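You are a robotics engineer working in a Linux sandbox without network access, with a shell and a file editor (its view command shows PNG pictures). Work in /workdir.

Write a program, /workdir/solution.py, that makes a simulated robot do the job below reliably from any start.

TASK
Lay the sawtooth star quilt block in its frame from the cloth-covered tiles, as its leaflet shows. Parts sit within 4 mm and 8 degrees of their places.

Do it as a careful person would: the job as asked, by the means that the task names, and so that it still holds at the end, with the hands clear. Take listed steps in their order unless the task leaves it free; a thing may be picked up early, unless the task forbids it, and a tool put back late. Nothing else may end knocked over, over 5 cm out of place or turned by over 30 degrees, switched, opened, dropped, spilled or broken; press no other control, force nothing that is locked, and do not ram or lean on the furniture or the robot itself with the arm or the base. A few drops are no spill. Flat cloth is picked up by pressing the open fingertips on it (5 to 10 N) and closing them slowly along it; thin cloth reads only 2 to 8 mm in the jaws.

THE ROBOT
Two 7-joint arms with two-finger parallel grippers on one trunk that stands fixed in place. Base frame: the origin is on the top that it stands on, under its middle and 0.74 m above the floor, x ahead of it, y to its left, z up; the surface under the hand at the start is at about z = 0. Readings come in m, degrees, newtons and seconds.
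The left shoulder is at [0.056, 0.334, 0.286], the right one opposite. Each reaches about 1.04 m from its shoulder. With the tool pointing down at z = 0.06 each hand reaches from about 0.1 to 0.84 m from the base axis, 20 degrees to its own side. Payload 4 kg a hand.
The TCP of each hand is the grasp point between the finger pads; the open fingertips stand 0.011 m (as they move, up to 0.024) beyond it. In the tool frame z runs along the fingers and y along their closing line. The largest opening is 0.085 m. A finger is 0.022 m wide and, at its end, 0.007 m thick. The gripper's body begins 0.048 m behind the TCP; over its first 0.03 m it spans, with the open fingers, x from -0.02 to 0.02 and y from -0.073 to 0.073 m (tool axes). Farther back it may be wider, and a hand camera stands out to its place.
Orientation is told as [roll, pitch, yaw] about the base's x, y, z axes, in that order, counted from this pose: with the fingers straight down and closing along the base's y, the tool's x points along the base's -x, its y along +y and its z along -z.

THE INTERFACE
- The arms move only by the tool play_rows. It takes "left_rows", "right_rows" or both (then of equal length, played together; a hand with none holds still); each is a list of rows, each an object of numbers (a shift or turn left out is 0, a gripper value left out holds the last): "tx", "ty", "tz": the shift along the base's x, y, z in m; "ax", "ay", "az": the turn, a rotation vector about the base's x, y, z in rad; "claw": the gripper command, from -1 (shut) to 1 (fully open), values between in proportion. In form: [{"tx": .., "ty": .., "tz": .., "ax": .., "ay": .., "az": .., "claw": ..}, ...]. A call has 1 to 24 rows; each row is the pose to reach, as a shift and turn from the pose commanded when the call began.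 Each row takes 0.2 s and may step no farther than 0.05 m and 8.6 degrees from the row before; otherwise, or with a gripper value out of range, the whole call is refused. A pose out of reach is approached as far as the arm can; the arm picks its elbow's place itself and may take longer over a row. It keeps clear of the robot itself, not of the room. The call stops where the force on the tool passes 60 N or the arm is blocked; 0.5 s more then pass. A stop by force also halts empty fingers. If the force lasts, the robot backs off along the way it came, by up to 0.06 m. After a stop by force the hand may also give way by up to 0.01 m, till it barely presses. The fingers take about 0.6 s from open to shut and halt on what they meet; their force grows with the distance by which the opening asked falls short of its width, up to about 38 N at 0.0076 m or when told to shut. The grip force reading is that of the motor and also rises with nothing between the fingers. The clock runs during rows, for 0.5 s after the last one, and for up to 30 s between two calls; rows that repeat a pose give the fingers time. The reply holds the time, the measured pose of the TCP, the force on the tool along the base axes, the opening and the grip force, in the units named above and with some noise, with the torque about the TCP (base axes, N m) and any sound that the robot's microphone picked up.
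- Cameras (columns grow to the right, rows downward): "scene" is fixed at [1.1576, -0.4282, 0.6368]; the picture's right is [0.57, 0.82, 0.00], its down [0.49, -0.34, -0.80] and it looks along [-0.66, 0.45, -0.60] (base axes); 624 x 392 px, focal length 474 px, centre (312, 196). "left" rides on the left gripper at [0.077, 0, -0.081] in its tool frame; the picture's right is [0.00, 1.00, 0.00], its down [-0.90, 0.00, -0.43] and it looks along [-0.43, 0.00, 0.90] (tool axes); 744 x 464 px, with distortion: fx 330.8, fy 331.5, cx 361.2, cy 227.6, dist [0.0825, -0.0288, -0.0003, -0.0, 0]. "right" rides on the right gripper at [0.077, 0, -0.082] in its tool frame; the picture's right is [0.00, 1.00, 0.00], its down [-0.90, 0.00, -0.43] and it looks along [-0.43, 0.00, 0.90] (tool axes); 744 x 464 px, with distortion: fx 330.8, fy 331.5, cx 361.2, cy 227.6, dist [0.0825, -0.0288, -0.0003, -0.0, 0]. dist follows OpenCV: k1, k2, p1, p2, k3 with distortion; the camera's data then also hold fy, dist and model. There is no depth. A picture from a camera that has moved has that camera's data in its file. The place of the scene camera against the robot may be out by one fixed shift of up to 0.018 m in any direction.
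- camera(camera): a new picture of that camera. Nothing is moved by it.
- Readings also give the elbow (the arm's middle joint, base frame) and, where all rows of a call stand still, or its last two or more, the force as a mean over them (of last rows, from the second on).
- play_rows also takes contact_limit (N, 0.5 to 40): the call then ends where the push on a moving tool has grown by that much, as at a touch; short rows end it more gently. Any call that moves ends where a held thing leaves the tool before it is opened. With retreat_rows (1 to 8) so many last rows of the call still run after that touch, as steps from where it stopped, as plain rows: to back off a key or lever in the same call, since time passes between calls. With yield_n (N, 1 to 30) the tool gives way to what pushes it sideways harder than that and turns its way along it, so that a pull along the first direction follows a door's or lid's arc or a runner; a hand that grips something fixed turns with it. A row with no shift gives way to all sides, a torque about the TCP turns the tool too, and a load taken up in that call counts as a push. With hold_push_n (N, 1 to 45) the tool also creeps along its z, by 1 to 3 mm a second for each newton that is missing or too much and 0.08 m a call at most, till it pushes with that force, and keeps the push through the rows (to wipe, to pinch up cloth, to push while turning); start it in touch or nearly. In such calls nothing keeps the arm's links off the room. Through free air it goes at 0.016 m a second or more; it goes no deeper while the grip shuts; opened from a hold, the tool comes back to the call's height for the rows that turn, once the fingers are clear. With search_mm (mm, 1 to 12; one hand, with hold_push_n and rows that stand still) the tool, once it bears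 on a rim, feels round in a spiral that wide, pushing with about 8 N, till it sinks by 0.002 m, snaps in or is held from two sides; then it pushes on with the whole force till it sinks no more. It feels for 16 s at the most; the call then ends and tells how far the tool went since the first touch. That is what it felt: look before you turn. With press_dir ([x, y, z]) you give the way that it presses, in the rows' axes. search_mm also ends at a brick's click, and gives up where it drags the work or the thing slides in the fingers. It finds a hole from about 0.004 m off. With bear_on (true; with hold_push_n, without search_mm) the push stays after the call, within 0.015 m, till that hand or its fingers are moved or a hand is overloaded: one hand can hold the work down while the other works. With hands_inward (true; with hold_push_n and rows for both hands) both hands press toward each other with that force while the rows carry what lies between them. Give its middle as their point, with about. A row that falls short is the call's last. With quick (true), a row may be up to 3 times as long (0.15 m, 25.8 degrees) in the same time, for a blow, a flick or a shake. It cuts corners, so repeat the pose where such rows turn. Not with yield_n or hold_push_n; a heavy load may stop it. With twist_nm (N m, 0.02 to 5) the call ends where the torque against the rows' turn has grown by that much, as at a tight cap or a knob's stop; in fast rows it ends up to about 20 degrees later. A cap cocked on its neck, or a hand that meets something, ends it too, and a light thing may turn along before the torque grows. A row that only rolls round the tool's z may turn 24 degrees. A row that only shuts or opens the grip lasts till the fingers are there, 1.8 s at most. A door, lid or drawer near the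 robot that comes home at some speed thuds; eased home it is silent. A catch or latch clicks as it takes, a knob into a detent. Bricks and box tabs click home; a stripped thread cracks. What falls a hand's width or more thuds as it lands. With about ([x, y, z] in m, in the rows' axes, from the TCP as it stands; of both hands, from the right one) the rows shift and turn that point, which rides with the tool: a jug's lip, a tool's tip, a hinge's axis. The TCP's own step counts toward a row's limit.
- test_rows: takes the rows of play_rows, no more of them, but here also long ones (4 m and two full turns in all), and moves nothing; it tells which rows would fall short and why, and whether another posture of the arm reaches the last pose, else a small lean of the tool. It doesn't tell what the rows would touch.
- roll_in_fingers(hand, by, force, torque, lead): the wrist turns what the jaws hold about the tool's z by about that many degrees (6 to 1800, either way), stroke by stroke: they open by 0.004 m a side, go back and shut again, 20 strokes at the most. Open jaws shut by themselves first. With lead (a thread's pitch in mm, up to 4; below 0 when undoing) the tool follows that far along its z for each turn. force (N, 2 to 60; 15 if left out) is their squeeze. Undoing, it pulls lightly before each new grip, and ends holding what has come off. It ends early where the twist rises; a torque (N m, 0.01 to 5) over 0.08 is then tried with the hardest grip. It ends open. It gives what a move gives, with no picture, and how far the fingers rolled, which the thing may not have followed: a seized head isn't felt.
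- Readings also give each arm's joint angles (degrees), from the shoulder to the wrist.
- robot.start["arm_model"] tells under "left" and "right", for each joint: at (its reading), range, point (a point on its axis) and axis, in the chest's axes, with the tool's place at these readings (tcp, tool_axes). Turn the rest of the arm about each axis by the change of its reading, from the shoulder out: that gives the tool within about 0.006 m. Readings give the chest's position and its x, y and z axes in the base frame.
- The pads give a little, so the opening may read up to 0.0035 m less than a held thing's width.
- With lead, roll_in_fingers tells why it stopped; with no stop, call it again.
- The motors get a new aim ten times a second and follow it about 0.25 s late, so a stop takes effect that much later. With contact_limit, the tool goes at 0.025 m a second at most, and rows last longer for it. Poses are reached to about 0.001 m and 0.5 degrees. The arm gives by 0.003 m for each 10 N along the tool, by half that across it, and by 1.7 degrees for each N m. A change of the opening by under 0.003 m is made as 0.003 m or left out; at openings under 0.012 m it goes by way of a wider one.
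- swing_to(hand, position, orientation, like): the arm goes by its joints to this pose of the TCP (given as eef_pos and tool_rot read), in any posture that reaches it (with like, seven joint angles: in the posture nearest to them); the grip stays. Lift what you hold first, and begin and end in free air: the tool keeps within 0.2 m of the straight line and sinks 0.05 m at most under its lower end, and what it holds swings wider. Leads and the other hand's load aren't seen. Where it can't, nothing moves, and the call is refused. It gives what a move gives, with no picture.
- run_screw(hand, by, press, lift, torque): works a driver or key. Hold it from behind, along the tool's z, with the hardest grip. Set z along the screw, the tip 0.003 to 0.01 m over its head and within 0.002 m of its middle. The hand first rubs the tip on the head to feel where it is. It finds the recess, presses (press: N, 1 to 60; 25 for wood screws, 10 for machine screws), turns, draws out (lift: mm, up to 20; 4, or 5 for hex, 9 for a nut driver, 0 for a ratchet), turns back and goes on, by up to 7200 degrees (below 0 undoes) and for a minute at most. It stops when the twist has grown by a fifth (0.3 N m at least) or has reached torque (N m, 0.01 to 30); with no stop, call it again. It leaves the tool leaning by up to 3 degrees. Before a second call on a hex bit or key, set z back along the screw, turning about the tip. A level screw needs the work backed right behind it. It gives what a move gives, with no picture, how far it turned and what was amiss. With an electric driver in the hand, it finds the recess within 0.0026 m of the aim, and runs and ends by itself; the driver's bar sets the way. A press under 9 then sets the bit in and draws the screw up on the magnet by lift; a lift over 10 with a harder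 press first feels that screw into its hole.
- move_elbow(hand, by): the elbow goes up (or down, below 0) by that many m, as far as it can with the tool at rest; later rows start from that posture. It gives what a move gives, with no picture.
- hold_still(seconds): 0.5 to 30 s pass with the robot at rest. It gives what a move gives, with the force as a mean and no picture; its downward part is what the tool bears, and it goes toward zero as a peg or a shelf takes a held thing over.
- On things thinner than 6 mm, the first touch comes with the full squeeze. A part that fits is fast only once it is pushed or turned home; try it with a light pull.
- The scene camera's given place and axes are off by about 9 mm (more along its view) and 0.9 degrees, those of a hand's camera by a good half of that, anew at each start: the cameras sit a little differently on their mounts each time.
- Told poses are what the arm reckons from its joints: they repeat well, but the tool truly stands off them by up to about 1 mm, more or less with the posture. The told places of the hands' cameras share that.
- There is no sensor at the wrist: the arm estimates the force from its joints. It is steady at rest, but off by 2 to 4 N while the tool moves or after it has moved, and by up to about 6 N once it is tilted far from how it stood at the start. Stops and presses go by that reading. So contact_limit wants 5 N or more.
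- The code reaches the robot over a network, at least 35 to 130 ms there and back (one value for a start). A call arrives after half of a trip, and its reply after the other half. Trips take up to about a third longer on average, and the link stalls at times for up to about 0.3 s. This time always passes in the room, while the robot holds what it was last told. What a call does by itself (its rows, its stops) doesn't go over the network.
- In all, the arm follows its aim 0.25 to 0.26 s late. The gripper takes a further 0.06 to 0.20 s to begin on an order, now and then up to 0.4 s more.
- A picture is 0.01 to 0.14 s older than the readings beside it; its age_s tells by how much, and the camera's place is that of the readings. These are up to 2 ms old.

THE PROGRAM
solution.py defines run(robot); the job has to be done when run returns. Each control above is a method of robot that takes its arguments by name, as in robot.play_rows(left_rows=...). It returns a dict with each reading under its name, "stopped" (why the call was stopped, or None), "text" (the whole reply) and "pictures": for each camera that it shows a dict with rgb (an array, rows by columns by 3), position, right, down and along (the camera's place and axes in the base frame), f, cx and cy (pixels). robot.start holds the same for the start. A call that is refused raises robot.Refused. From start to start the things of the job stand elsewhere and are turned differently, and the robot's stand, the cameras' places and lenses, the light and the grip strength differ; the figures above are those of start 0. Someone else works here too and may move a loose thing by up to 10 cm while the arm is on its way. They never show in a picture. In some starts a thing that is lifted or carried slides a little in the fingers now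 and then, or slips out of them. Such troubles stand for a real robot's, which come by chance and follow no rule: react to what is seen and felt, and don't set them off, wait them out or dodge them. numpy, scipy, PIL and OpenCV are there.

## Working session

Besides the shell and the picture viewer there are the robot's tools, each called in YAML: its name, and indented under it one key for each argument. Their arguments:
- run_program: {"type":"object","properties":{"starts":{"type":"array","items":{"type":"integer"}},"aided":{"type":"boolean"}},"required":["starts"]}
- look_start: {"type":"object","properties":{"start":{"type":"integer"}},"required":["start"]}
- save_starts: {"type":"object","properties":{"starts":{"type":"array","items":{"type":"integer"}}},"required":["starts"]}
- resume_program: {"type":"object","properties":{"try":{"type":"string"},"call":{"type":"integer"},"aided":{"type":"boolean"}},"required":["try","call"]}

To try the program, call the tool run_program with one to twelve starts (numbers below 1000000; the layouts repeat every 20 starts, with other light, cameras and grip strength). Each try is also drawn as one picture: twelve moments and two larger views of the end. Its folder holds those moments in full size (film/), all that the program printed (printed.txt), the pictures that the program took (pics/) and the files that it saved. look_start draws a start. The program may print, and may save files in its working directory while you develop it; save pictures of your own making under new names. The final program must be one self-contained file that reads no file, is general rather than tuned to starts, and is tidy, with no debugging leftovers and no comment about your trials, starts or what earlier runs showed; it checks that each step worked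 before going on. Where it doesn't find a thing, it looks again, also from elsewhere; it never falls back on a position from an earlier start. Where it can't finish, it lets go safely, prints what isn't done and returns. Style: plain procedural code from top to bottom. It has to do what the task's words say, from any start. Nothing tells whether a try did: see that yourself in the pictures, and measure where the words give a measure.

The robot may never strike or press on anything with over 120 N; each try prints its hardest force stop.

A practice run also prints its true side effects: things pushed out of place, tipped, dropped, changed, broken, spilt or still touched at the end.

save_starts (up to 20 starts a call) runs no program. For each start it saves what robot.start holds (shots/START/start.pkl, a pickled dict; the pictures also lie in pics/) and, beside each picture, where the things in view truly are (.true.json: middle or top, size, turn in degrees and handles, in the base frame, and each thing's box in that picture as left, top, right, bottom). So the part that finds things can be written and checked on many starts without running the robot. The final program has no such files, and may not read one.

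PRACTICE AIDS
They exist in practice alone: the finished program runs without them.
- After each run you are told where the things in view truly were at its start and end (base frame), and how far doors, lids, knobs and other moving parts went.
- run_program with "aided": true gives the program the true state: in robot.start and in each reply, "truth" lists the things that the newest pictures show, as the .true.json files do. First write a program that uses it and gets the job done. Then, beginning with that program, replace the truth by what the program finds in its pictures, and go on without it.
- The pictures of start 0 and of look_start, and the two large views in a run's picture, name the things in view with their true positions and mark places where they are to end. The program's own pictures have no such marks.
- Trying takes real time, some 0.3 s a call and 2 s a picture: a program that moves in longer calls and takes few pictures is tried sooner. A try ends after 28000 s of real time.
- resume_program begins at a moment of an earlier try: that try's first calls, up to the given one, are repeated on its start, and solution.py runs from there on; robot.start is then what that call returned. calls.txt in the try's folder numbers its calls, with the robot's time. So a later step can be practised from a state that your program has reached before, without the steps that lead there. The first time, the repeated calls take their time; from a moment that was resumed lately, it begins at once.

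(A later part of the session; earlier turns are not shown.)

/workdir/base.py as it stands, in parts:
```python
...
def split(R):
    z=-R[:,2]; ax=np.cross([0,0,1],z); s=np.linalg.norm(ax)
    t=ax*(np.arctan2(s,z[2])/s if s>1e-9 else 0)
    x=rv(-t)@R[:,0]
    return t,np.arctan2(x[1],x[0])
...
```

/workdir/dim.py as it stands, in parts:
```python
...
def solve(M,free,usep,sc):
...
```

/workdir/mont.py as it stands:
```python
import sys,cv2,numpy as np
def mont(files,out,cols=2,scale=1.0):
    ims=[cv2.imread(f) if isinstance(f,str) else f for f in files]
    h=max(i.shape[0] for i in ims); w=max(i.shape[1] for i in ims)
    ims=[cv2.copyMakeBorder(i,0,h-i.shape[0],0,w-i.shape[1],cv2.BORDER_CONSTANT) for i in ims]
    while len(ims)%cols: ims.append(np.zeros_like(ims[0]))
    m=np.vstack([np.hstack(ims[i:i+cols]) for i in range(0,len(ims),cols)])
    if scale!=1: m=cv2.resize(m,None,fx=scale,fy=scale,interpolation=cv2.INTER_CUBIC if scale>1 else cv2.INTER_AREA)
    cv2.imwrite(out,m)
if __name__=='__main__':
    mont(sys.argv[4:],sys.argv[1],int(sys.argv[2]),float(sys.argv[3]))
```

View /workdir/v/a.png

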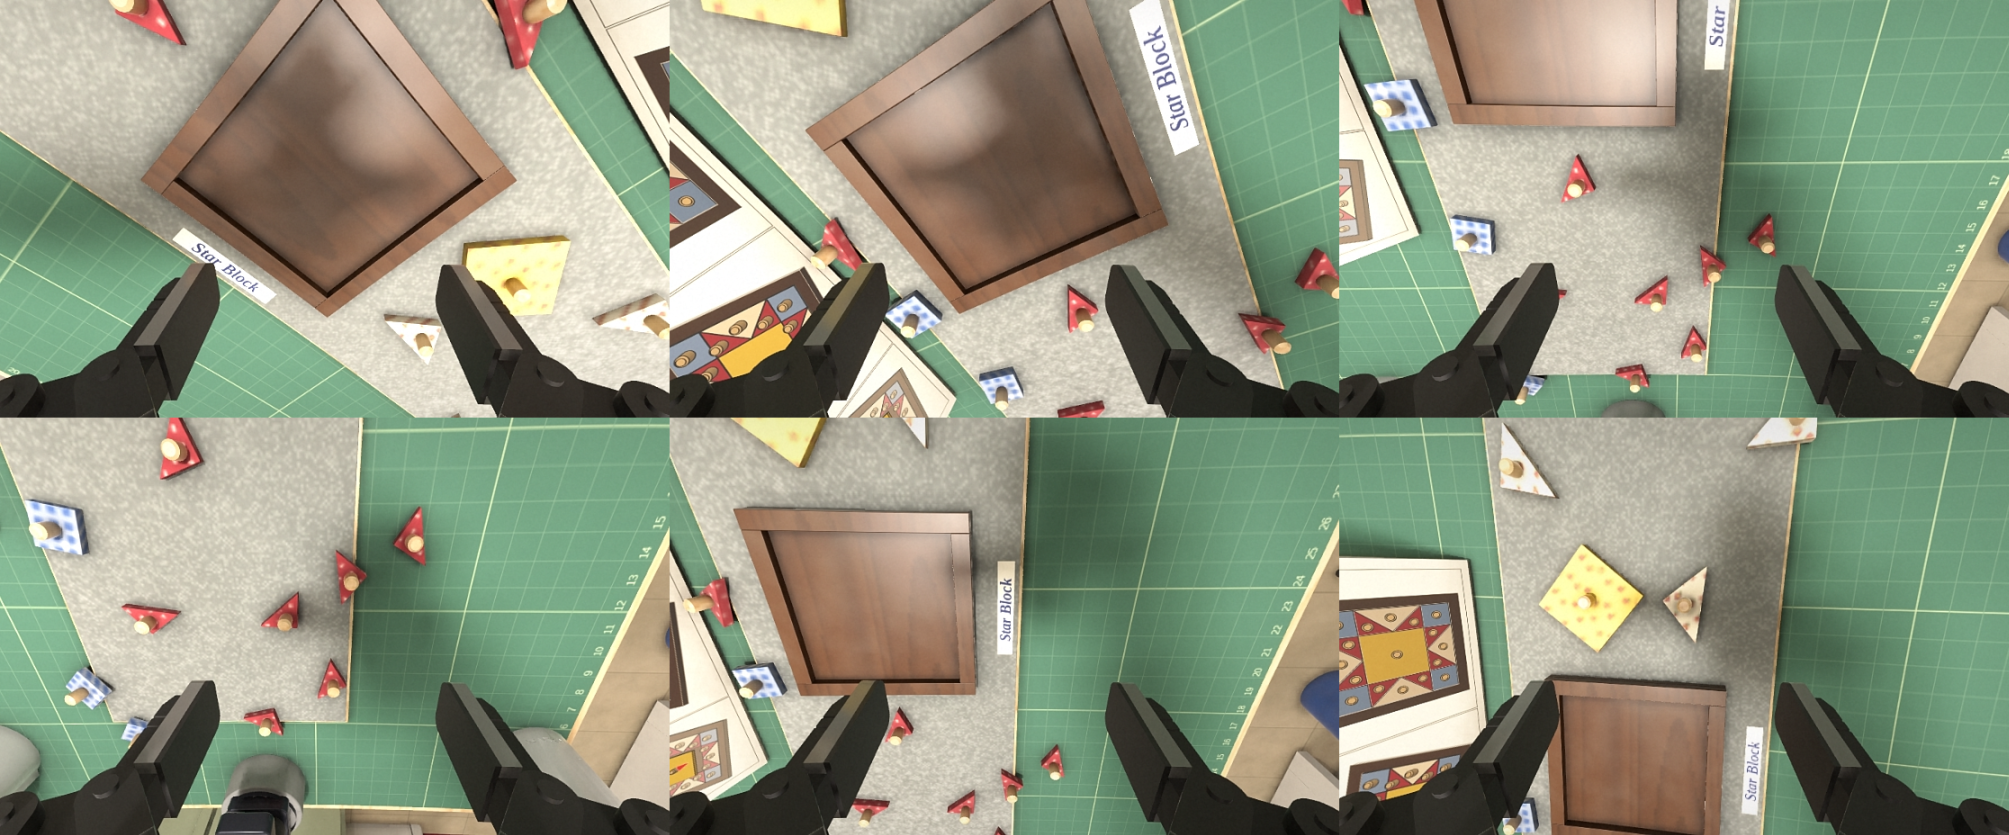

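```bash
mkdir -p /workdir/src && cd /workdir && cat > src/p1_model.py <<'E'
"""Lays the sawtooth star quilt block in its frame, with the right arm and its hand camera.

Lengths are in metres and angles in degrees. A body (the frame, a tile, the leaflet) has a kind,
a position p and a rotation R; a tile's origin lies in its bottom face, on the axis of its knob.
"""
from types import SimpleNamespace

import cv2
import numpy as np
from scipy.spatial import ConvexHull
from scipy.spatial.transform import Rotation

MM = 0.001
EX, EY, UP = np.eye(3)


# ---------------------------------------------------------------- geometry

def unit(v):
    return v / (np.linalg.norm(v, axis=-1, keepdims=True) + 1e-12)


def turn(axis, degrees):
    return Rotation.from_rotvec(np.multiply(axis, degrees), degrees=True).as_matrix()


def rotvec(R):
    return Rotation.from_matrix(R).as_rotvec(degrees=True)


def angle(R):
    return np.degrees(np.arccos(np.clip((np.trace(R) - 1) / 2, -1, 1)))


def tilt(R):
    return np.degrees(np.arccos(np.clip(R[2, 2], -1, 1)))


def levelled(R):
    """The nearest rotation whose z axis points up."""
    return turn(unit(np.cross(R[:, 2], UP)), tilt(R)) @ R


def gap(a, b):
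    """The distance between two points, seen from above."""
    return np.hypot(a[0] - b[0], a[1] - b[1])


def make_body(kind, p, R):
    return SimpleNamespace(kind=kind, p=np.array(p, float), R=np.array(R, float))


def placed(body, points):
    return points @ body.R.T + body.p


def prism(outline, low, high):
    return np.array([[x, y, z] for z in (low, high) for x, y in outline])


def circle(radius, count=16):
    a = np.arange(count) * 2 * np.pi / count
    return radius * np.c_[np.cos(a), np.sin(a)]


def rim_points(outline, z, spacing):
    """Points along the sides of a level polygon, and the direction of the side at each."""
    points, directions = [], []
    for a, b in zip(outline, np.roll(outline, -1, axis=0)):
        count = int(np.ceil(np.linalg.norm(b - a) / spacing))
        points += [np.r_[a + (b - a) * (i + 0.5) / count, z] for i in range(count)]
        directions += [np.r_[unit(b - a), 0]] * count
    return np.array(points), np.array(directions)


# ---------------------------------------------------------------- the things of the job

PLATE, KNOB_TOP, KNOB_RADIUS, CHAMFER = 8 * MM, 26 * MM, 6.45 * MM, 2 * MM
FRAME_OUTER, FRAME_INNER, FRAME_FLOOR, FRAME_RIM = 92.5 * MM, 76.6 * MM, 7 * MM, 15 * MM
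BOARD_HALF, BOARD_TOP = np.array([0.43, 0.14]), 8 * MM
LEAFLET_HALF, LEAFLET_LENGTH, LEAFLET_LEAN = 0.21, 0.297, 62

SQUARE = np.array([[-1, -1], [1, -1], [1, 1], [-1, 1]], float)
OUTLINE = {
    "blue": SQUARE * 18.6 * MM,
    "cream": (np.array([[-37, 0], [37, 0], [0, 37]]) - [0, 15.3]) * MM,
    "red": (np.array([[0, 0], [36.6, 0], [0, 36.6]]) - 10.7) * MM,
    "yellow": SQUARE * 37.6 * MM,
}
COUNT = {"blue": 4, "cream": 4, "red": 8, "yellow": 1}
PERIOD = {"blue": 90, "cream": 360, "red": 360, "yellow": 90, "frame": 90}

KNOB = np.r_[prism(circle(KNOB_RADIUS), PLATE, KNOB_TOP - CHAMFER),
             prism(circle(KNOB_RADIUS - CHAMFER), KNOB_TOP - CHAMFER, KNOB_TOP)[16:]]
WALL = prism([(FRAME_INNER, -FRAME_OUTER), (FRAME_OUTER, -FRAME_OUTER),
              (FRAME_OUTER, FRAME_OUTER), (FRAME_INNER, FRAME_OUTER)], 0, FRAME_RIM)
LEAFLET_SLOPE = turn(EX, LEAFLET_LEAN)[:, 1]

# Each kind is a set of convex solids, given by their corners.
SOLIDS = {kind: [prism(outline, 0, PLATE), KNOB] for kind, outline in OUTLINE.items()}
SOLIDS["frame"] = [WALL @ turn(UP, a).T for a in (0, 90, 180, 270)]
SOLIDS["frame"].append(prism(SQUARE * FRAME_OUTER, 0, FRAME_FLOOR))
SOLIDS["leaflet"] = [np.array([x * EX + corner for x in (-LEAFLET_HALF, LEAFLET_HALF)
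                               for corner in (0 * EY, LEAFLET_LENGTH * LEAFLET_SLOPE, 0.19 * EY)])]
CORNERS = {kind: np.vstack(solids) for kind, solids in SOLIDS.items()}
PLANES = {kind: [np.unique(ConvexHull(s).equations.round(6), axis=0) for s in solids]
          for kind, solids in SOLIDS.items()}

# The sharp edges of each kind, as points and directions.
EDGES = {kind: np.hstack([rim_points(outline, z, 2.5 * MM) for z in (0, PLATE)])
         for kind, outline in OUTLINE.items()}
EDGES["frame"] = np.hstack([rim_points(SQUARE * half, z, 4 * MM) for half, z in (
    (FRAME_OUTER, 0), (FRAME_OUTER, FRAME_RIM), (FRAME_INNER, FRAME_RIM), (FRAME_INNER, FRAME_FLOOR))])


def finger_reach(width):
    """How far the fingertips stand beyond the TCP at this opening."""
    return np.sqrt((57.2 * MM) ** 2 - (width / 2 - 5 * MM) ** 2) - 32.6 * MM
E
cat > src/p2_vision.py <<'E'


# ---------------------------------------------------------------- pictures

FELT, GREEN, BROWN, RED, BLUE, YELLOW, WOOD, PALE, DARK, UNSEEN = range(10)
CLOTH = {"blue": BLUE, "cream": PALE, "red": RED, "yellow": YELLOW}

# How much each colour speaks for a surface, from -1 to 1.
LIKENESS = {
    #                   felt green brown red  blue yellow wood pale dark unseen
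    "blue":   np.float32([-.6, -1, -1, -1, 1, -1, -.6, .3, .1, 0]),
    "cream":  np.float32([-.8, -1, -.3, -.7, -1, -1, .6, 1, 0, 0]),
    "red":    np.float32([-1, -1, -.3, 1, -1, -1, -.7, -.8, .1, 0]),
    "yellow": np.float32([-1, -1, -.3, -1, -1, 1, .1, -.3, .1, 0]),
    "knob":   np.float32([-1, -1, .1, -.7, -1, 0, 1.3, .4, 0, 0]),
    "frame":  np.float32([-1, -1, 1, 0, 0, 0, 0, 0, .3, 0]),
    "board":  np.float32([1, -1, 0, 0, 0, 0, 0, 0, 0, 0]),
    "paper":  np.float32([.3, -1, 0, 0, 0, 0, .5, 1, 0, 0]),
    "table":  np.float32([-.3, 1, 0, 0, 0, 0, -.5, -1, 0, 0]),
}

# What is learnt about the camera in this run: the felt's colour and the error of its mount.
camera = SimpleNamespace(felt=None, shift=np.zeros(3), twist=np.eye(3))


def chroma(rgb):
    """Log red/green, log blue/green and log green of each pixel."""
    r, g, b = np.log(cv2.GaussianBlur(rgb.astype(np.float32), (0, 0), 0.9) + 4).transpose(2, 0, 1)
    return np.array([r - g, b - g, g])


def felt_colour(rgb):
    """The commonest near-grey colour of a picture of the board."""
    pixels = chroma(rgb).reshape(3, -1).T
    pixels = pixels[pixels[:, 2] > np.percentile(pixels[:, 2], 35)]
    grey = np.array([0.0, -0.05, 0.0])
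    for radius in (0.2, 0.12, 0.07, 0.04, 0.03):
        near = pixels[np.abs(pixels[:, :2] - grey[:2]).max(axis=1) < radius]
        grey = np.median(near, axis=0)
    return np.r_[grey[:2], np.percentile(near[:, 2], 70)]


def colour_labels(rgb):
    a, b, level = chroma(rgb)
    unclipped = np.clip((255 - cv2.blur(rgb.max(axis=2), (3, 3))) / 25, 0, 1)
    a, b = a - camera.felt[0] * unclipped, b - camera.felt[1] * unclipped
    level = level - camera.felt[2]
    rules = [(RED, (a > 0.27) & (b > 0.02 - 0.3 * a)),
             (DARK, level < -1.5),
             (YELLOW, (b < -0.28 - 0.7 * a) & (a > -0.08)),
             (GREEN, (a < -0.07) & (b < -0.04)),
             (BLUE, (b > 0.06) & (a < -0.02)),
             (BROWN, (a > 0.05) & (a + b > 0.01)),
             (WOOD, (a > 0.03) & (a - b > 0.27)),
             (PALE, (level > 0.2) | (unclipped < 0.4) | ((a > 0.025) & (a - b > 0.075)))]
    return np.select([rule for _, rule in rules], [name for name, _ in rules], FELT).astype(np.uint8)


def develop(raw, tool_p, tool_R, width):
    """Turns a hand camera's picture into an undistorted one with a colour label for each pixel."""
    K = np.array([[raw["f"], 0, raw["cx"]], [0, raw["fy"], raw["cy"]], [0, 0, 1]])
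    rows, columns = raw["rgb"].shape[:2]
    u, v = cv2.initUndistortRectifyMap(K, np.array(raw["dist"]), None, K, (columns, rows), cv2.CV_32FC1)
    rgb = cv2.remap(raw["rgb"], u, v, cv2.INTER_CUBIC, borderMode=cv2.BORDER_REPLICATE)
    if camera.felt is None:
        camera.felt = felt_colour(rgb)
    colours = colour_labels(rgb)
    colours[(u < 2) | (v < 2) | (u > columns - 3) | (v > rows - 3)] = UNSEEN
    picture = SimpleNamespace(rgb=rgb, colours=colours, K=K, told_p=np.array(raw["position"]),
                              told_R=np.c_[raw["right"], raw["down"], raw["along"]],
                              tool=make_body("tool", tool_p, tool_R), width=width)
    aim(picture)
    return picture


def aim(picture):
    """Sets the picture's corrected camera pose and blanks out the fingers."""
    picture.p = picture.told_p + picture.told_R @ camera.shift
    picture.R = picture.told_R @ camera.twist
    picture.labels = picture.colours.copy()
    inner, tip = picture.width / 2, finger_reach(picture.width)
    pad = [(12 * MM, inner - 0.7 * MM, inner + 8 * MM, tip + 1 * MM),
           (12 * MM, inner - 0.7 * MM, inner + 16 * MM, tip - 38 * MM)]
    links = [(15 * MM, inner - 1 * MM, inner + 24 * MM, tip - 36 * MM), (22 * MM, 0, 75 * MM, -48 * MM)]
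    for side in (-1, 1):
        for part in (pad, links):
            corners = [(x, side * y, z) for half, *ys, z in part for x in (-half, half) for y in ys]
            paint(picture.labels, project(picture, placed(picture.tool, np.array(corners))), UNSEEN)


def paint(image, corners, value):
    hull = cv2.convexHull(np.round(np.clip(corners, -2e4, 2e4) * 8).astype(np.int32))
    cv2.fillConvexPoly(image, hull, value, shift=3)


def project(picture, points):
    local = (points - picture.p) @ picture.R
    return local[..., :2] / np.maximum(local[..., 2:], 0.01) * picture.K.diagonal()[:2] + picture.K[:2, 2]


def rays(picture, pixels):
    flat = (pixels - picture.K[:2, 2]) / picture.K.diagonal()[:2]
    return np.concatenate([flat, np.ones_like(flat[..., :1])], axis=-1) @ picture.R.T


def labels_at(labels, pixels):
    u, v = np.moveaxis(np.round(pixels).astype(int), -1, 0)
    inside = (u >= 0) & (v >= 0) & (u < labels.shape[1]) & (v < labels.shape[0])
    return np.where(inside, labels[v * inside, u * inside], UNSEEN)


def labels_without(picture, bodies):
    """The picture's labels with the given bodies blanked out."""
    mask = np.zeros_like(picture.labels)
    for body in bodies:
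        for solid in SOLIDS[body.kind]:
            corners = placed(body, solid)
            if body.kind == "leaflet" or ((corners - picture.p) @ picture.R[:, 2]).min() > 0.01:
                paint(mask, project(picture, corners), 1)
    return np.where(cv2.dilate(mask, np.ones((3, 3))) > 0, UNSEEN, picture.labels)


def hidden(points, eye, body, grow):
    """Which points the body hides from the eye; grow is a margin for each of its solids."""
    start, end = (points - body.p) @ body.R, (eye - body.p) @ body.R
    result = np.zeros(len(points), bool)
    for planes, margin in zip(PLANES[body.kind], np.resize(grow, len(PLANES[body.kind]))):
        slope = (end - start) @ planes[:, :3].T + 1e-12
        t = (margin - start @ planes[:, :3].T - planes[:, 3]) / slope
        result |= np.where(slope < 0, t, 0).max(axis=1) < np.where(slope > 0, t, 1).min(axis=1)
    return result


def in_sight(points, picture, others):
    """Which points lie in the picture, clear of the fingers and of the other bodies."""
    seen = labels_at(picture.labels, project(picture, points)) != UNSEEN
    middle = points.mean(axis=0)
    for other in others:
        if other.kind not in OUTLINE:
            seen &= ~hidden(points, picture.p, other, -1.5 * MM)
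        elif np.linalg.norm(np.cross(other.p - middle, unit(picture.p - middle))) < 0.2:
            seen &= ~hidden(points, picture.p, other, [-0.8 * MM, 1.5 * MM])
    return seen


# ---------------------------------------------------------------- fitting a body to its edges

def knob_outline(eye):
    """Points and directions along the outline of a knob, for an eye in the tile's axes."""
    bearing = turn(UP, np.degrees(np.arctan2(eye[1], eye[0])))
    steep = np.hypot(eye[0], eye[1]) < eye[2] - KNOB_TOP
    around = np.c_[circle(1, 16), np.zeros(16)]
    around = around if steep else around[around[:, 0] * (eye[2] - KNOB_TOP) < -1e-6]
    inset = 0 if steep or eye[2] < 0 else CHAMFER
    points = list(around * (KNOB_RADIUS - inset) + UP * (KNOB_TOP - CHAMFER + inset))
    directions = list(np.cross(UP, around))
    if np.hypot(eye[0], eye[1]) > 0.25 * abs(eye[2]):
        for z in np.linspace(PLATE + 2 * MM, KNOB_TOP - 4 * MM, 6):
            points += [[0, -KNOB_RADIUS, z], [0, KNOB_RADIUS, z]]
            directions += [UP, UP]
    return np.reshape(points, (-1, 3)) @ bearing.T, np.reshape(directions, (-1, 3)) @ bearing.T


def visible_edges(body, picture, others):
    """The body's edge points in view: their places, their directions, and which are the knob's."""
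    points, directions = EDGES[body.kind]
    own = [-0.05 * MM, 1.2 * MM] if body.kind in OUTLINE else -0.05 * MM
    seen = ~hidden(placed(body, points), picture.p, body, own)
    on_knob = np.zeros(len(points), bool)
    if body.kind in OUTLINE:
        knob, along = knob_outline((picture.p - body.p) @ body.R)
        points, directions = np.r_[points, knob], np.r_[directions, along]
        seen = np.r_[seen, ~hidden(placed(body, knob), picture.p, body, [1 * MM, -1])]
        on_knob = np.r_[on_knob, np.ones(len(knob), bool)]
    seen &= in_sight(placed(body, points), picture, others)
    return points[seen], directions[seen], on_knob[seen]


def measure_edges(body, picture, others, reach):
    """Looks for each edge point up to reach pixels from where it is expected.

    Returns the points that were found, for each the plane through the camera in which it must lie
    (its normal, in the camera's axes, scaled to pixels), and how many points were looked for.
    """
    points, directions, on_knob = visible_edges(body, picture, others)
    if len(points) == 0:
        return points, points, 0
    world = placed(body, points)
    pixels = project(picture, world)
    along = unit(project(picture, world + 0.1 * MM * directions @ body.R.T) - pixels)
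    across = along[:, ::-1] * [1, -1]
    inner = np.where(on_knob[:, None], UP * (KNOB_TOP - 4 * MM), UP * PLATE / 2)
    across *= np.where(np.sum((pixels - project(picture, placed(body, inner))) * across, 1) < 0, -1, 1)[:, None]

    steps = np.arange(-reach - 1.5, reach + 1.6, 0.5)
    line = pixels[:, None] + steps[:, None] * across[:, None]
    profile = sum(cv2.remap(picture.rgb, np.float32(line + side * along[:, None]), None, cv2.INTER_CUBIC)
                  .astype(float) for side in (-1.5, -0.5, 0.5, 1.5)) / 4
    contrast = np.linalg.norm(profile[:, 3:] - profile[:, :-3], axis=2)
    steps, line = steps[:-3] + 0.75, line[:, :-3] + 0.75 * across[:, None]

    weight = np.exp(-0.5 * (steps / reach) ** 2) * np.ones_like(contrast)
    if body.kind in OUTLINE:
        within = labels_at(picture.labels, line - 2 * across[:, None])
        likeness = np.where(on_knob[:, None], LIKENESS["knob"][within], LIKENESS[body.kind][within])
        weight *= np.clip(0.8 + 0.6 * likeness, 0.2, 1)
    peaks = np.zeros_like(contrast, bool)
    peaks[:, 1:-1] = (contrast[:, 1:-1] >= contrast[:, :-2]) & (contrast[:, 1:-1] > contrast[:, 2:])
    strength = contrast * weight * peaks
    row, best = np.arange(len(points)), np.clip(strength.argmax(axis=1), 1, len(steps) - 2)
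    before, peak, after = (contrast[row, best + i] for i in (-1, 0, 1))
    offset = steps[best] + 0.25 * (before - after) / np.minimum(before - 2 * peak + after, -1e-6)
    found = strength[row, best] > 7

    marks = pixels + offset[:, None] * across
    normals = unit(np.cross(rays(picture, marks), rays(picture, marks + along)))
    scale = picture.K[0, 0] / ((world - picture.p) @ picture.R[:, 2])
    return points[found], (normals * scale[:, None] @ picture.R)[found], len(points)


def fit(body, pictures, others, slack, reaches=(5, 3, 2), mount_slack=None):
    """Moves the body until its edges match the pictures; returns the share of edge points that do.

    slack tells how far the body may be from its present pose (x, y, z and the turns about them).
    With mount_slack, the camera's place on the hand is corrected as well.
    """
    p0, R0 = body.p.copy(), body.R.copy()
    stiffness = 1 / np.r_[slack, [1e-7] * 6 if mount_slack is None else mount_slack] ** 2
    share = 0.0
    for reach in reaches:
        slopes, errors, sought = [], [], 0
        for picture in pictures:
            points, normals, count = measure_edges(body, picture, others, reach)
            arms = points @ body.R.T
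            local, pull = (arms + body.p - picture.p) @ picture.R, normals @ picture.R.T
            slopes.append(np.c_[pull, np.radians(np.cross(arms, pull)), -normals, -np.radians(np.cross(local, normals))])
            errors.append(np.sum(local * normals, axis=1))
            sought += count
        if sought < 8:
            return 0.0
        J, error = np.vstack(slopes), np.concatenate(errors)
        drift, step = np.r_[body.p - p0, rotvec(body.R @ R0.T), np.zeros(6)], np.zeros(12)
        for spread in np.geomspace(reach, reach / 4, 8):
            weight = 1 / (1 + ((error + J @ step) / spread) ** 2) ** 2
            step = -np.linalg.solve(J.T * weight @ J + np.diag(stiffness), J.T * weight @ error + stiffness * drift)
        body.p, body.R = body.p + step[:3], turn(step[3:6], 1) @ body.R
        if mount_slack is not None:
            camera.shift, camera.twist = camera.shift + camera.twist @ step[6:9], camera.twist @ turn(step[9:], 1)
            for picture in pictures:
                aim(picture)
        share = np.sum(np.abs(error + J @ step) < 0.9) / sought
    return share


def slack_of(shift, lift, lean, yaw):
    return np.array([shift * MM, shift * MM, lift * MM, lean, lean, yaw])


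# ---------------------------------------------------------------- finding bodies

def ground_grid(centre, half, cell, z):
    xs, ys = (centre[i] + np.arange(-round(half[i] / cell), round(half[i] / cell) + 1) * cell for i in (0, 1))
    return np.stack([*np.meshgrid(xs, ys), np.full((len(ys), len(xs)), z)], axis=-1)


def match_outline(kind, picture, labels, centre, span, rotations, foot):
    """Slides the body's silhouette over the labels, within span of centre, for each rotation.

    Returns (score, body) for each rotation, the best first. The body's lowest corner is at foot.
    """
    size = np.linalg.norm(CORNERS[kind], axis=1).max()
    cell, level = size / (40 if kind == "frame" else 22), foot + PLATE
    obliquity = gap(picture.p, centre) / (picture.p[2] - level)
    half = int((size + 1.2 * KNOB_TOP * min(obliquity, 1.5)) / cell) + 2
    grid = ground_grid(centre, [span + half * cell] * 2, cell, level)
    seen = labels_at(labels, project(picture, grid))
    scores = np.dstack([LIKENESS[kind][seen], LIKENESS["knob"][seen]])
    results = []
    for R in rotations:
        body = make_body(kind, [centre[0], centre[1], foot - (CORNERS[kind] @ R[2]).min()], R)
        body.p[:2] -= R[:2, 2] * PLATE
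        template = np.zeros((2 * half + 1, 2 * half + 1, 2), np.float32)
        parts = [(CORNERS[kind], (1, 0))] if kind == "frame" else list(zip(SOLIDS[kind], [(1, 0), (0, 1)]))
        for corners, value in parts if (picture.p - body.p) @ R[:, 2] > PLATE else parts[::-1]:
            sight = placed(body, corners) - picture.p
            shadow = picture.p[:2] + sight[:, :2] * (level - picture.p[2]) / sight[:, 2:]
            paint(template, (shadow - centre[:2]) / cell + half, value)
        _, score, _, (i, j) = cv2.minMaxLoc(cv2.matchTemplate(scores, template, cv2.TM_CCORR))
        body.p[:2] += grid[j + half, i + half, :2] - centre[:2]
        results.append((score, body))
    return sorted(results, key=lambda result: -result[0])


def find_frame(picture, centre, span):
    """The frame as one picture shows it, or None."""
    for width, step in ((span, 6), (0.02, 2)):
        rotations = [turn(UP, a) for a in range(-45, 45, step)]
        frame = match_outline("frame", picture, picture.labels, centre, width, rotations, BOARD_TOP)[0][1]
        centre = frame.p
    rim = placed(frame, rim_points(SQUARE * (FRAME_OUTER + FRAME_INNER) / 2, FRAME_RIM, 5 * MM)[0])
    seen = labels_at(picture.labels, project(picture, rim))
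    return frame if np.sum(seen == BROWN) > max(30, 0.55 * np.sum(seen != UNSEEN)) else None


def calibrate(frame, pictures):
    """Corrects the camera's place on the hand from pictures of the frame from several sides."""
    corners = prism(SQUARE * FRAME_OUTER, 0, FRAME_RIM)[4:]
    slopes, errors = [], []
    for picture in pictures:
        seen = find_frame(picture, frame.p, 0.05)
        if seen is None:
            continue
        fit(seen, [picture], [], slack_of(8, 12, 1, 3), (16, 12, 8, 5, 3))
        seen.R = nearest_twin("frame", seen.R, frame.R)
        for arm, found in zip(corners @ frame.R.T, placed(seen, corners)):
            local = (arm + frame.p - picture.p) @ picture.R
            for normal in np.cross(unit(found - picture.p), [EX, EY]):
                own = normal @ picture.R
                slopes.append(np.r_[normal[:2], np.radians(np.cross(arm, normal)[2]), -own, -np.radians(np.cross(local, own))])
                errors.append(local @ own)
    if len(errors) < 24:
        return False
    damping = 0.5 * MM / np.array([1, 1, 90, 0.01, 0.01, 0.01, 1, 1, 1])
    step = np.linalg.lstsq(np.r_[slopes, np.diag(damping)], -np.r_[errors, np.zeros(9)], rcond=None)[0]
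    frame.p[:2] += step[:2]
    frame.R = turn(UP, step[2]) @ frame.R
    camera.shift, camera.twist = camera.shift + camera.twist @ step[3:6], camera.twist @ turn(step[6:], 1)
    for picture in pictures:
        aim(picture)
    return fit(frame, pictures, [], slack_of(5, 0.01, 0.01, 2), (6, 4, 3, 2, 2), slack_of(5, 5, 1, 1)) > 0.55


def nearest_twin(kind, R, reference):
    """Among the rotations in which the body looks the same as in R, the one nearest to reference."""
    return min((R @ turn(UP, a) for a in range(0, 360, PERIOD[kind])), key=lambda T: angle(T.T @ reference))
E
cat > dev.py <<'E'
import pickle,glob,time,re
from mont import mont
for f in sorted(glob.glob('/workdir/src/p*.py')): exec(compile(open(f).read(),f,'exec'))
np.set_printoptions(precision=4,suppress=True,linewidth=170)
PAL=np.uint8([[128,128,128],[0,120,0],[30,60,110],[0,0,255],[255,80,0],[0,255,255],[60,170,240],[255,255,255],[40,40,40],[90,0,90]])
def load(st,run='005'):
    s=pickle.load(open(f'/workdir/runs/{run}_start{st}/x_shots.pkl','rb'))
    camera.felt=None; camera.shift=np.zeros(3); camera.twist=np.eye(3)
    k=3 if run=='005' else 0
    P=[develop(x,*x['tool'],x['width']) for x in s[k:]]
    return s,P
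def draw(pic,bodies,k=1,col=(0,255,0),box=None):
    im=cv2.resize(pic.rgb[...,::-1],None,fx=k,fy=k,interpolation=cv2.INTER_CUBIC)
    for b in bodies:
        if b.kind=='leaflet':
            cv2.polylines(im,[cv2.convexHull(np.int32(np.clip(project(pic,placed(b,CORNERS['leaflet'])),-1e4,1e4)*k))],True,col); continue
        X=visible_edges(b,pic,[o for o in bodies if o is not b])[0]
        for q in (project(pic,placed(b,X))+.5)*k: cv2.circle(im,(int(q[0]),int(q[1])),1 if k>1.9 else 0,col,-1)
    if box is not None:
        c,w=box; u=project(pic,c)*k; im=cv2.getRectSubPix(im,(w,w),(float(u[0]),float(u[1])))
    return im
def yaw_of(R): R=levelled(R); return np.degrees(np.arctan2(R[1,0],R[0,0]))
E
cat > t6.py <<'E'
from dev import *
out=[]
for st in (0,2,4,11,12,18):
    s,P=load(st); t=time.time()
    fr=find_frame(P[0],np.array([.55,0.05,0]),.15); f0=fr.p.copy()
    ok=calibrate(fr,P[1:5])
    T=[x for x in s[0]['truth'] if x['name']=='block frame'][0]
    print(st,camera.felt,f0,ok,fr.p,round(yaw_of(fr.R),2),T['centre'],T['yaw'],camera.shift*1e3,rotvec(camera.twist),round(time.time()-t,1),[round(fit(make_body('frame',fr.p,fr.R),[p],[],slack_of(1,1,.1,1),(2,)),2) for p in P[1:5]])
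    for p in P: aim(p)
    if st in (0,4,2): out+=[PAL[P[i].labels] for i in (1,6,11)]
mont(out,'v/a.png',3,.85)
E
python t6.py
```

```text
0 [-0.0005 -0.0545  4.8065] [0.5368 0.0401 0.008 ] True [0.5397 0.0353 0.008 ] 0.08 [0.54, 0.035, 0.016] 0.0 [-2.272   1.1718 12.8609] [0.1209 0.31   0.1259] 0.6 [np.float64(0.88), np.float64(0.87), np.float64(0.88), np.float64(0.93)]
2 [ 0.0448 -0.1486  5.0324] [0.55  0.073 0.008] True [0.5514 0.0753 0.008 ] 11.03 [0.551, 0.075, 0.016] 101.0 [ 1.7377 -2.318  -1.9712] [-0.1767 -0.1444  0.0126] 0.6 [np.float64(0.87), np.float64(0.91), np.float64(0.78), np.float64(0.91)]
4 [ 0.0225 -0.0858  5.2485] [0.5434 0.0368 0.008 ] True [0.5399 0.0354 0.008 ] -0.14 [0.54, 0.035, 0.016] 0.0 [1.1459 0.2836 1.9752] [-0.1728 -0.6993 -0.1183] 0.6 [np.float64(0.84), np.float64(0.85), np.float64(0.92), np.float64(0.92)]
11 [ 0.0424 -0.1149  5.2023] [0.494  0.0368 0.008 ] True [0.4901 0.0343 0.008 ] -1.01 [0.49, 0.035, 0.016] 0.0 [-2.5026  3.5189 -0.4721] [ 0.228  -0.3293  0.8725] 0.6 [np.float64(0.83), np.float64(0.87), np.float64(0.92), np.float64(0.88)]
12 [-0.0013 -0.0551  5.0805] [0.55   0.0368 0.008 ] True [0.5512 0.0341 0.008 ] 0.28 [0.551, 0.034, 0.016] 0.0 [1.05   1.691  0.7799] [0.0935 0.3401 0.2957] 0.6 [np.float64(0.8), np.float64(0.77), np.float64(0.8), np.float64(0.9)]
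18 [ 0.0039 -0.0556  5.0492] [0.5302 0.0335 0.008 ] True [0.533  0.0321 0.008 ] -2.05 [0.533, 0.032, 0.016] -1.0 [ 0.9213 -3.1938  9.2555] [-0.5674  0.3944  0.6953] 0.6 [np.float64(0.73), np.float64(0.75), np.float64(0.82), np.float64(0.88)]
```

View /workdir/v/a.png

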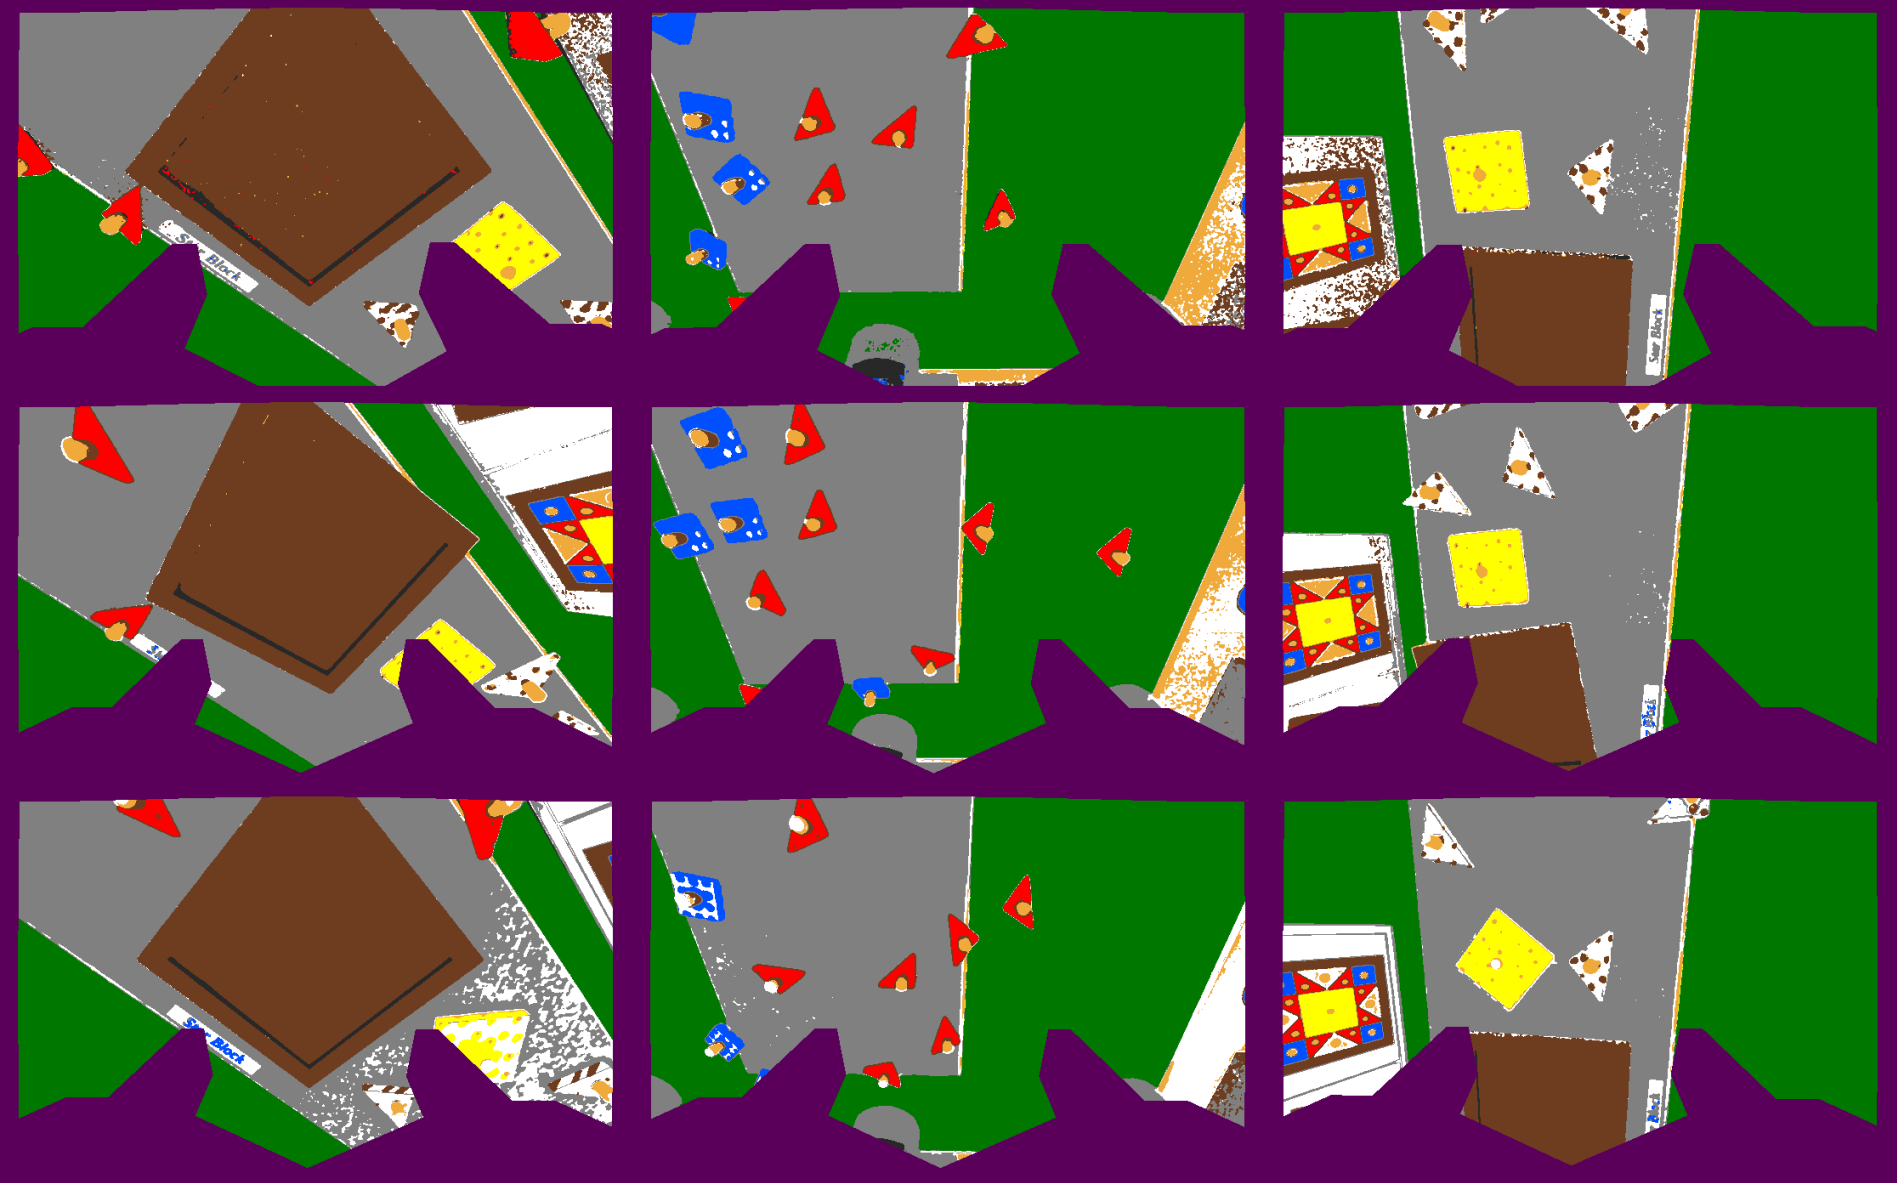

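```bash
cd /workdir && python - <<'E'
s=open('src/p2_vision.py').read()
s=s.replace("""             (BROWN, (a > 0.05) & (a + b > 0.01)),
             (WOOD, (a > 0.03) & (a - b > 0.27)),
             (PALE, (level > 0.2) | (unclipped < 0.4) | ((a > 0.025) & (a - b > 0.075)))]""","""             (BROWN, (a > 0.05) & (a + b > 0.01) & (a + level < 0.25)),
             (WOOD, (a > 0.03) & (a - b > 0.27)),
             (PALE, (level > 0.3) | (unclipped < 0.25) | ((a > 0.025) & (a - b > 0.075)))]""")
s=s.replace("[-.8, -1, -.3, -.7, -1, -1, .6, 1, 0, 0]","[-.8, -1, 0, -.5, -1, -1, .7, 1, 0, 0]")
s=s.replace("[-1, -1, -.3, -1, -1, 1, .1, -.3, .1, 0]","[-1, -1, -.3, -1, -1, 1, .3, .2, .1, 0]")
s=s.replace('''    "paper":  np.float32([.3, -1, 0, 0, 0, 0, .5, 1, 0, 0]),
    "table":  np.float32([-.3, 1, 0, 0, 0, 0, -.5, -1, 0, 0]),''','''    "paper":  np.float32([.6, -1, 1, .6, .6, .6, 1, 1, .3, 0]),
    "table":  np.float32([0, 1, -.5, 0, 0, 0, -.5, -1, 0, 0]),''')
s+='''

def best_level_pose(kind, marks, pictures, guesses):
    """The upright pose in which most marks (points, surface) show their surface's colours."""
    def scores(poses):
        total = np.zeros(len(poses))
        turns = Rotation.from_euler("z", poses[:, 2], degrees=True).as_matrix()
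        for points, surface in marks:
            world = points @ turns.transpose(0, 2, 1) + (poses * [1, 1, 0])[:, None]
            for picture in pictures:
                total += LIKENESS[surface][labels_at(picture.labels, project(picture, world))].sum(axis=1)
        return total

    poses = np.stack(np.meshgrid(*guesses), axis=-1).reshape(-1, 3)
    around = np.stack(np.meshgrid(*[np.arange(-2, 3)] * 3), axis=-1).reshape(-1, 3)
    for scale in (1, 1, 0.5, 0.5, 0.25, 0.25, 0.12, 0.06):
        poses = poses[scores(poses).argmax()] + around * scale * [0.01, 0.01, 2]
    value = scores(poses)
    x, y, yaw = poses[value >= value.max() - 1].mean(axis=0)
    return make_body(kind, [x, y, 0], turn(UP, yaw))


def find_board(pictures, frame):
    margins = np.array([2, 6, 12, 25]) * MM
    inside = np.vstack([rim_points(SQUARE * (BOARD_HALF - m), BOARD_TOP, 0.04)[0] for m in margins])
    outside = np.vstack([rim_points(SQUARE * (BOARD_HALF + m), BOARD_TOP, 0.04)[0] for m in margins])
    offsets = np.arange(-0.12, 0.121, 0.03)
    return best_level_pose("board", [(inside, "board"), (outside, "table")], pictures,
                           [frame.p[0] + offsets, frame.p[1] + offsets, np.arange(-15, 16, 5)])


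def find_leaflet(pictures, board):
    """The leaflet stands beside the board, on either side, and faces it."""
    across, margins = np.linspace(-0.9, 0.9, 12) * LEAFLET_HALF, np.array([2, 6, 12, 22]) * MM
    card, table = [], []
    for m in margins:
        card += [x * EX + m * LEAFLET_SLOPE for x in across]
        table += [x * EX - m * EY for x in across]
        for side in (-1, 1):
            for s in (0.01, 0.03, 0.05, 0.07):
                card.append(side * (LEAFLET_HALF - m) * EX + s * LEAFLET_SLOPE)
                table.append(side * (LEAFLET_HALF + m) * EX + s * LEAFLET_SLOPE)
    return best_level_pose("leaflet", [(np.array(card), "paper"), (np.array(table), "table")], pictures,
                           [board.p[0] + np.arange(-0.3, 0.31, 0.03), board.p[1] + np.arange(0.14, 0.3, 0.012),
                            np.arange(-20, 21, 4)])


def surface_points(kind):
    """Points on the faces of a tile's plate and on its knob."""
    outline = OUTLINE[kind]
    faces = [rim_points(outline * scale, z, 4 * MM)[0] for z in (0, PLATE) for scale in (0.9, 0.7)]
    knob = [prism(circle(KNOB_RADIUS, 10), 14 * MM, 20 * MM), prism(circle(3 * MM, 6), KNOB_TOP, KNOB_TOP)]
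    return np.vstack(faces + [rim_points(outline, PLATE / 2, 4 * MM)[0]]), np.vstack(knob)


SURFACE = {kind: surface_points(kind) for kind in OUTLINE}


def agreement(tile, picture, others):
    """How well the picture's colours match the tile (-1 to 1), and the share of it that is in view."""
    total, seen_count, facing_count = 0.0, 0, 0
    for points, surface in zip(SURFACE[tile.kind], (tile.kind, "knob")):
        world = placed(tile, points)
        facing = ~hidden(world, picture.p, tile, -0.3 * MM)
        seen = facing & in_sight(world, picture, others)
        total += LIKENESS[surface][labels_at(picture.labels, project(picture, world[seen]))].sum()
        seen_count, facing_count = seen_count + seen.sum(), facing_count + facing.sum()
    return total / max(seen_count, 1), seen_count / facing_count


def views_of(tile, pictures, others, most=4):
    """The nearest pictures that have most of the tile in view."""
    near = sorted((p for p in pictures if np.linalg.norm(p.p - tile.p) < 0.55),
                  key=lambda p: np.linalg.norm(p.p - tile.p))
    return [p for p in near if agreement(tile, p, others)[1] > 0.55][:most]


def tile_rotations(kind, leans):
    """Rotations that cover all ways for a tile to lie with its knob at these angles to the vertical."""
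    period = PERIOD[kind]
    for lean in leans:
        if lean in (0, 180):
            yield from (turn(UP, a) @ turn(EX, lean) for a in range(0, period, 10))
        else:
            for heading in range(0, 360, 45 if lean < 30 else 24):
                for spin in range(0, period, 15 if lean < 30 else 22):
                    yield turn(UP, heading) @ turn(EX, lean) @ turn(UP, spin)


def identify(kind, picture, labels, centre, pictures, others):
    """The best fitting tile near a spot of colour, with its quality from 0 to 1, or None."""
    best, radius = None, np.linalg.norm(OUTLINE[kind], axis=1).max()
    for leans in ((0,), (20,), (45, 70, 90, 108), (128, 155, 180)):
        tried = []
        for _, tile in match_outline(kind, picture, labels, centre, 0.7 * radius, tile_rotations(kind, leans), 4 * MM)[:60]:
            if any(angle(nearest_twin(kind, tile.R, R).T @ R) < 30 for R in tried):
                continue
            tried.append(tile.R)
            scale = picture.K[0, 0] / np.linalg.norm(picture.p - tile.p)
            fit(tile, [picture], others, slack_of(4, 3, 8, 10), (round(2 + 2.5 * MM * scale), 3))
            views = views_of(tile, pictures, others) or [picture]
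            fit(tile, views, others, slack_of(4, 4, 10, 10), (6, 4))
            share = fit(tile, views, others, slack_of(3, 3, 8, 8), (3, 2))
            tile.quality = share * np.clip(np.mean([agreement(tile, p, others)[0] for p in views]) / 0.7, 0, 1)
            tile.views = views
            if -4 * MM < placed(tile, CORNERS[kind])[:, 2].min() < 0.04 and (best is None or tile.quality > best.quality):
                best = tile
            if len(tried) == (2 if leans == (0,) else 5):
                break
        if best is not None and best.quality > 0.72:
            break
    return best


def colour_spots(kind, picture, labels):
    """Places on the table where the picture has a tile's worth of the kind's colour."""
    mask = labels == CLOTH[kind]
    if kind == "cream":
        mask = cv2.morphologyEx(np.uint8(mask | (labels == WOOD)), cv2.MORPH_OPEN, np.ones((3, 3)))
    mask = cv2.morphologyEx(np.uint8(mask), cv2.MORPH_CLOSE, np.ones((5, 5)))
    _, parts, stats, centres = cv2.connectedComponentsWithStats(mask)
    for i in np.flatnonzero(stats[1:, cv2.CC_STAT_AREA] > 60) + 1:
        ray = rays(picture, centres[i])
        depth = (BOARD_TOP + PLATE / 2 - picture.p[2]) / min(ray[2], -1e-6)
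        size = stats[i, cv2.CC_STAT_AREA] * (depth / picture.K[0, 0]) ** 2 / cv2.contourArea(np.float32(OUTLINE[kind]))
        point, part = picture.p + ray * depth, np.uint8(parts == i)
        cut_off = np.mean(picture.labels[cv2.dilate(part, np.ones((5, 5))) > part] == UNSEEN)
        if 0.2 < size < 5 and depth < 0.5 and -0.03 < point[0] < 1.08 and abs(point[1]) < 0.4:
            yield SimpleNamespace(picture=picture, p=point, cost=np.linalg.norm(ray) * depth + cut_off)


def find_tiles(kind, pictures, bodies):
    """The tiles of a kind that the pictures show besides the bodies already known."""
    found, tried = [], []
    spots = [spot for p in pictures for spot in colour_spots(kind, p, labels_without(p, bodies))]
    while spots:
        spot = min(spots, key=lambda s: s.cost)
        spots.remove(spot)
        if sum(gap(spot.p, p) < 0.02 for p in tried) >= 2:
            continue
        labels = labels_without(spot.picture, bodies + found)
        tile = identify(kind, spot.picture, labels, spot.p, pictures, bodies + found)
        if tile is None or tile.quality < 0.4 or any(np.linalg.norm(tile.p - b.p) < 0.012 for b in found):
            tried.append(spot.p)
            continue
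        found.append(tile)
        spots = [spot for p in pictures for spot in colour_spots(kind, p, labels_without(p, bodies + found))]
    return sorted(found, key=lambda tile: -tile.quality)
'''
open('src/p2_vision.py','w').write(s)
E
cat > t7.py <<'E'
from dev import *
import sys
out=[]
for st in map(int,sys.argv[1].split(',')):
    s,P=load(st); t=time.time()
    fr=find_frame(P[0],np.array([.55,0.05,0]),.15)
    ok=calibrate(fr,P[:6]+P[9:12])
    for p in P: aim(p)
    bo=find_board(P,fr); le=find_leaflet(P,bo)
    print(st,ok,fr.p,round(yaw_of(fr.R),2),camera.shift*1e3,rotvec(camera.twist),'board',bo.p,round(yaw_of(bo.R),2),'leaf',le.p,round(yaw_of(le.R),2),round(time.time()-t,1))
    pickle.dump((camera,fr,bo,le),open(f'v/cal{st}.pkl','wb'))
    if st==0: out=[draw(P[i],[le,fr]) for i in (3,9,10,11)]
    if st==0:
        p=develop(s[1],*s[1]['tool'],.085); out.append(draw(p,[le,fr]))
        p=SimpleNamespace(rgb=s[0]['rgb'],p=np.array(s[0]['position']),R=np.c_[s[0]['right'],s[0]['down'],s[0]['along']],K=np.array([[s[0]['f'],0,s[0]['cx']],[0,s[0]['f'],s[0]['cy']],[0,0,1]])); out.append(draw(p,[le]))
mont(out,'v/a.png',3,.85)
E
python t7.py 0,2,4,11,12,18; grep -h -o '"name": "[a-z ]*leaflet[^}]*' shots/*/pics/*.true.json | cut -c1-140 | sort | uniq -c
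```

```text
0 True [0.5397 0.0353 0.008 ] -0.1 [-1.8837  1.4624 12.8229] [0.196  0.1879 0.2958] board [0.5403 0.0353 0.    ] 0.0 leaf [0.5409 0.2113 0.    ] 0.0 1.9
2 True [0.5514 0.0753 0.008 ] 11.07 [ 1.891  -2.2163 -1.9939] [-0.1416 -0.1735 -0.0235] board [0.5411 0.0354 0.    ] 0.09 leaf [0.5418 0.2108 0.    ] 0.12 1.8
4 True [0.5399 0.0354 0.008 ] -0.09 [1.4574 0.3835 1.9878] [-0.1346 -0.7666 -0.2001] board [0.5396 0.0354 0.    ] 0.0 leaf [0.5399 0.2114 0.    ] -0.36 1.9
11 True [0.4901 0.0343 0.008 ] -0.36 [-3.125   3.4438 -0.5106] [ 0.2051 -0.1058  0.2773] board [0.4944 0.0337 0.    ] -0.38 leaf [0.4894 0.2103 0.    ] 0.18 2.0
12 True [0.5512 0.0341 0.008 ] 0.06 [1.619  2.0955 0.8047] [0.2022 0.1878 0.4676] board [0.5518 0.0341 0.    ] 0.24 leaf [0.5406 0.2107 0.    ] 0.36 1.9
18 True [0.533 0.032 0.008] -1.42 [ 0.5188 -2.8689  9.2765] [-0.468   0.5631  0.1074] board [0.534 0.032 0.   ] -1.34 leaf [0.5331 0.2111 0.    ] 0.78 1.9
      3 "name": "star block leaflet", "centre": [0.576, 0.304, 0.133], "size": [0.42, 0.193, 0.265], "yaw": 0.0, "tilt": 0, "foot_top_z": [0.0, 0.26
```

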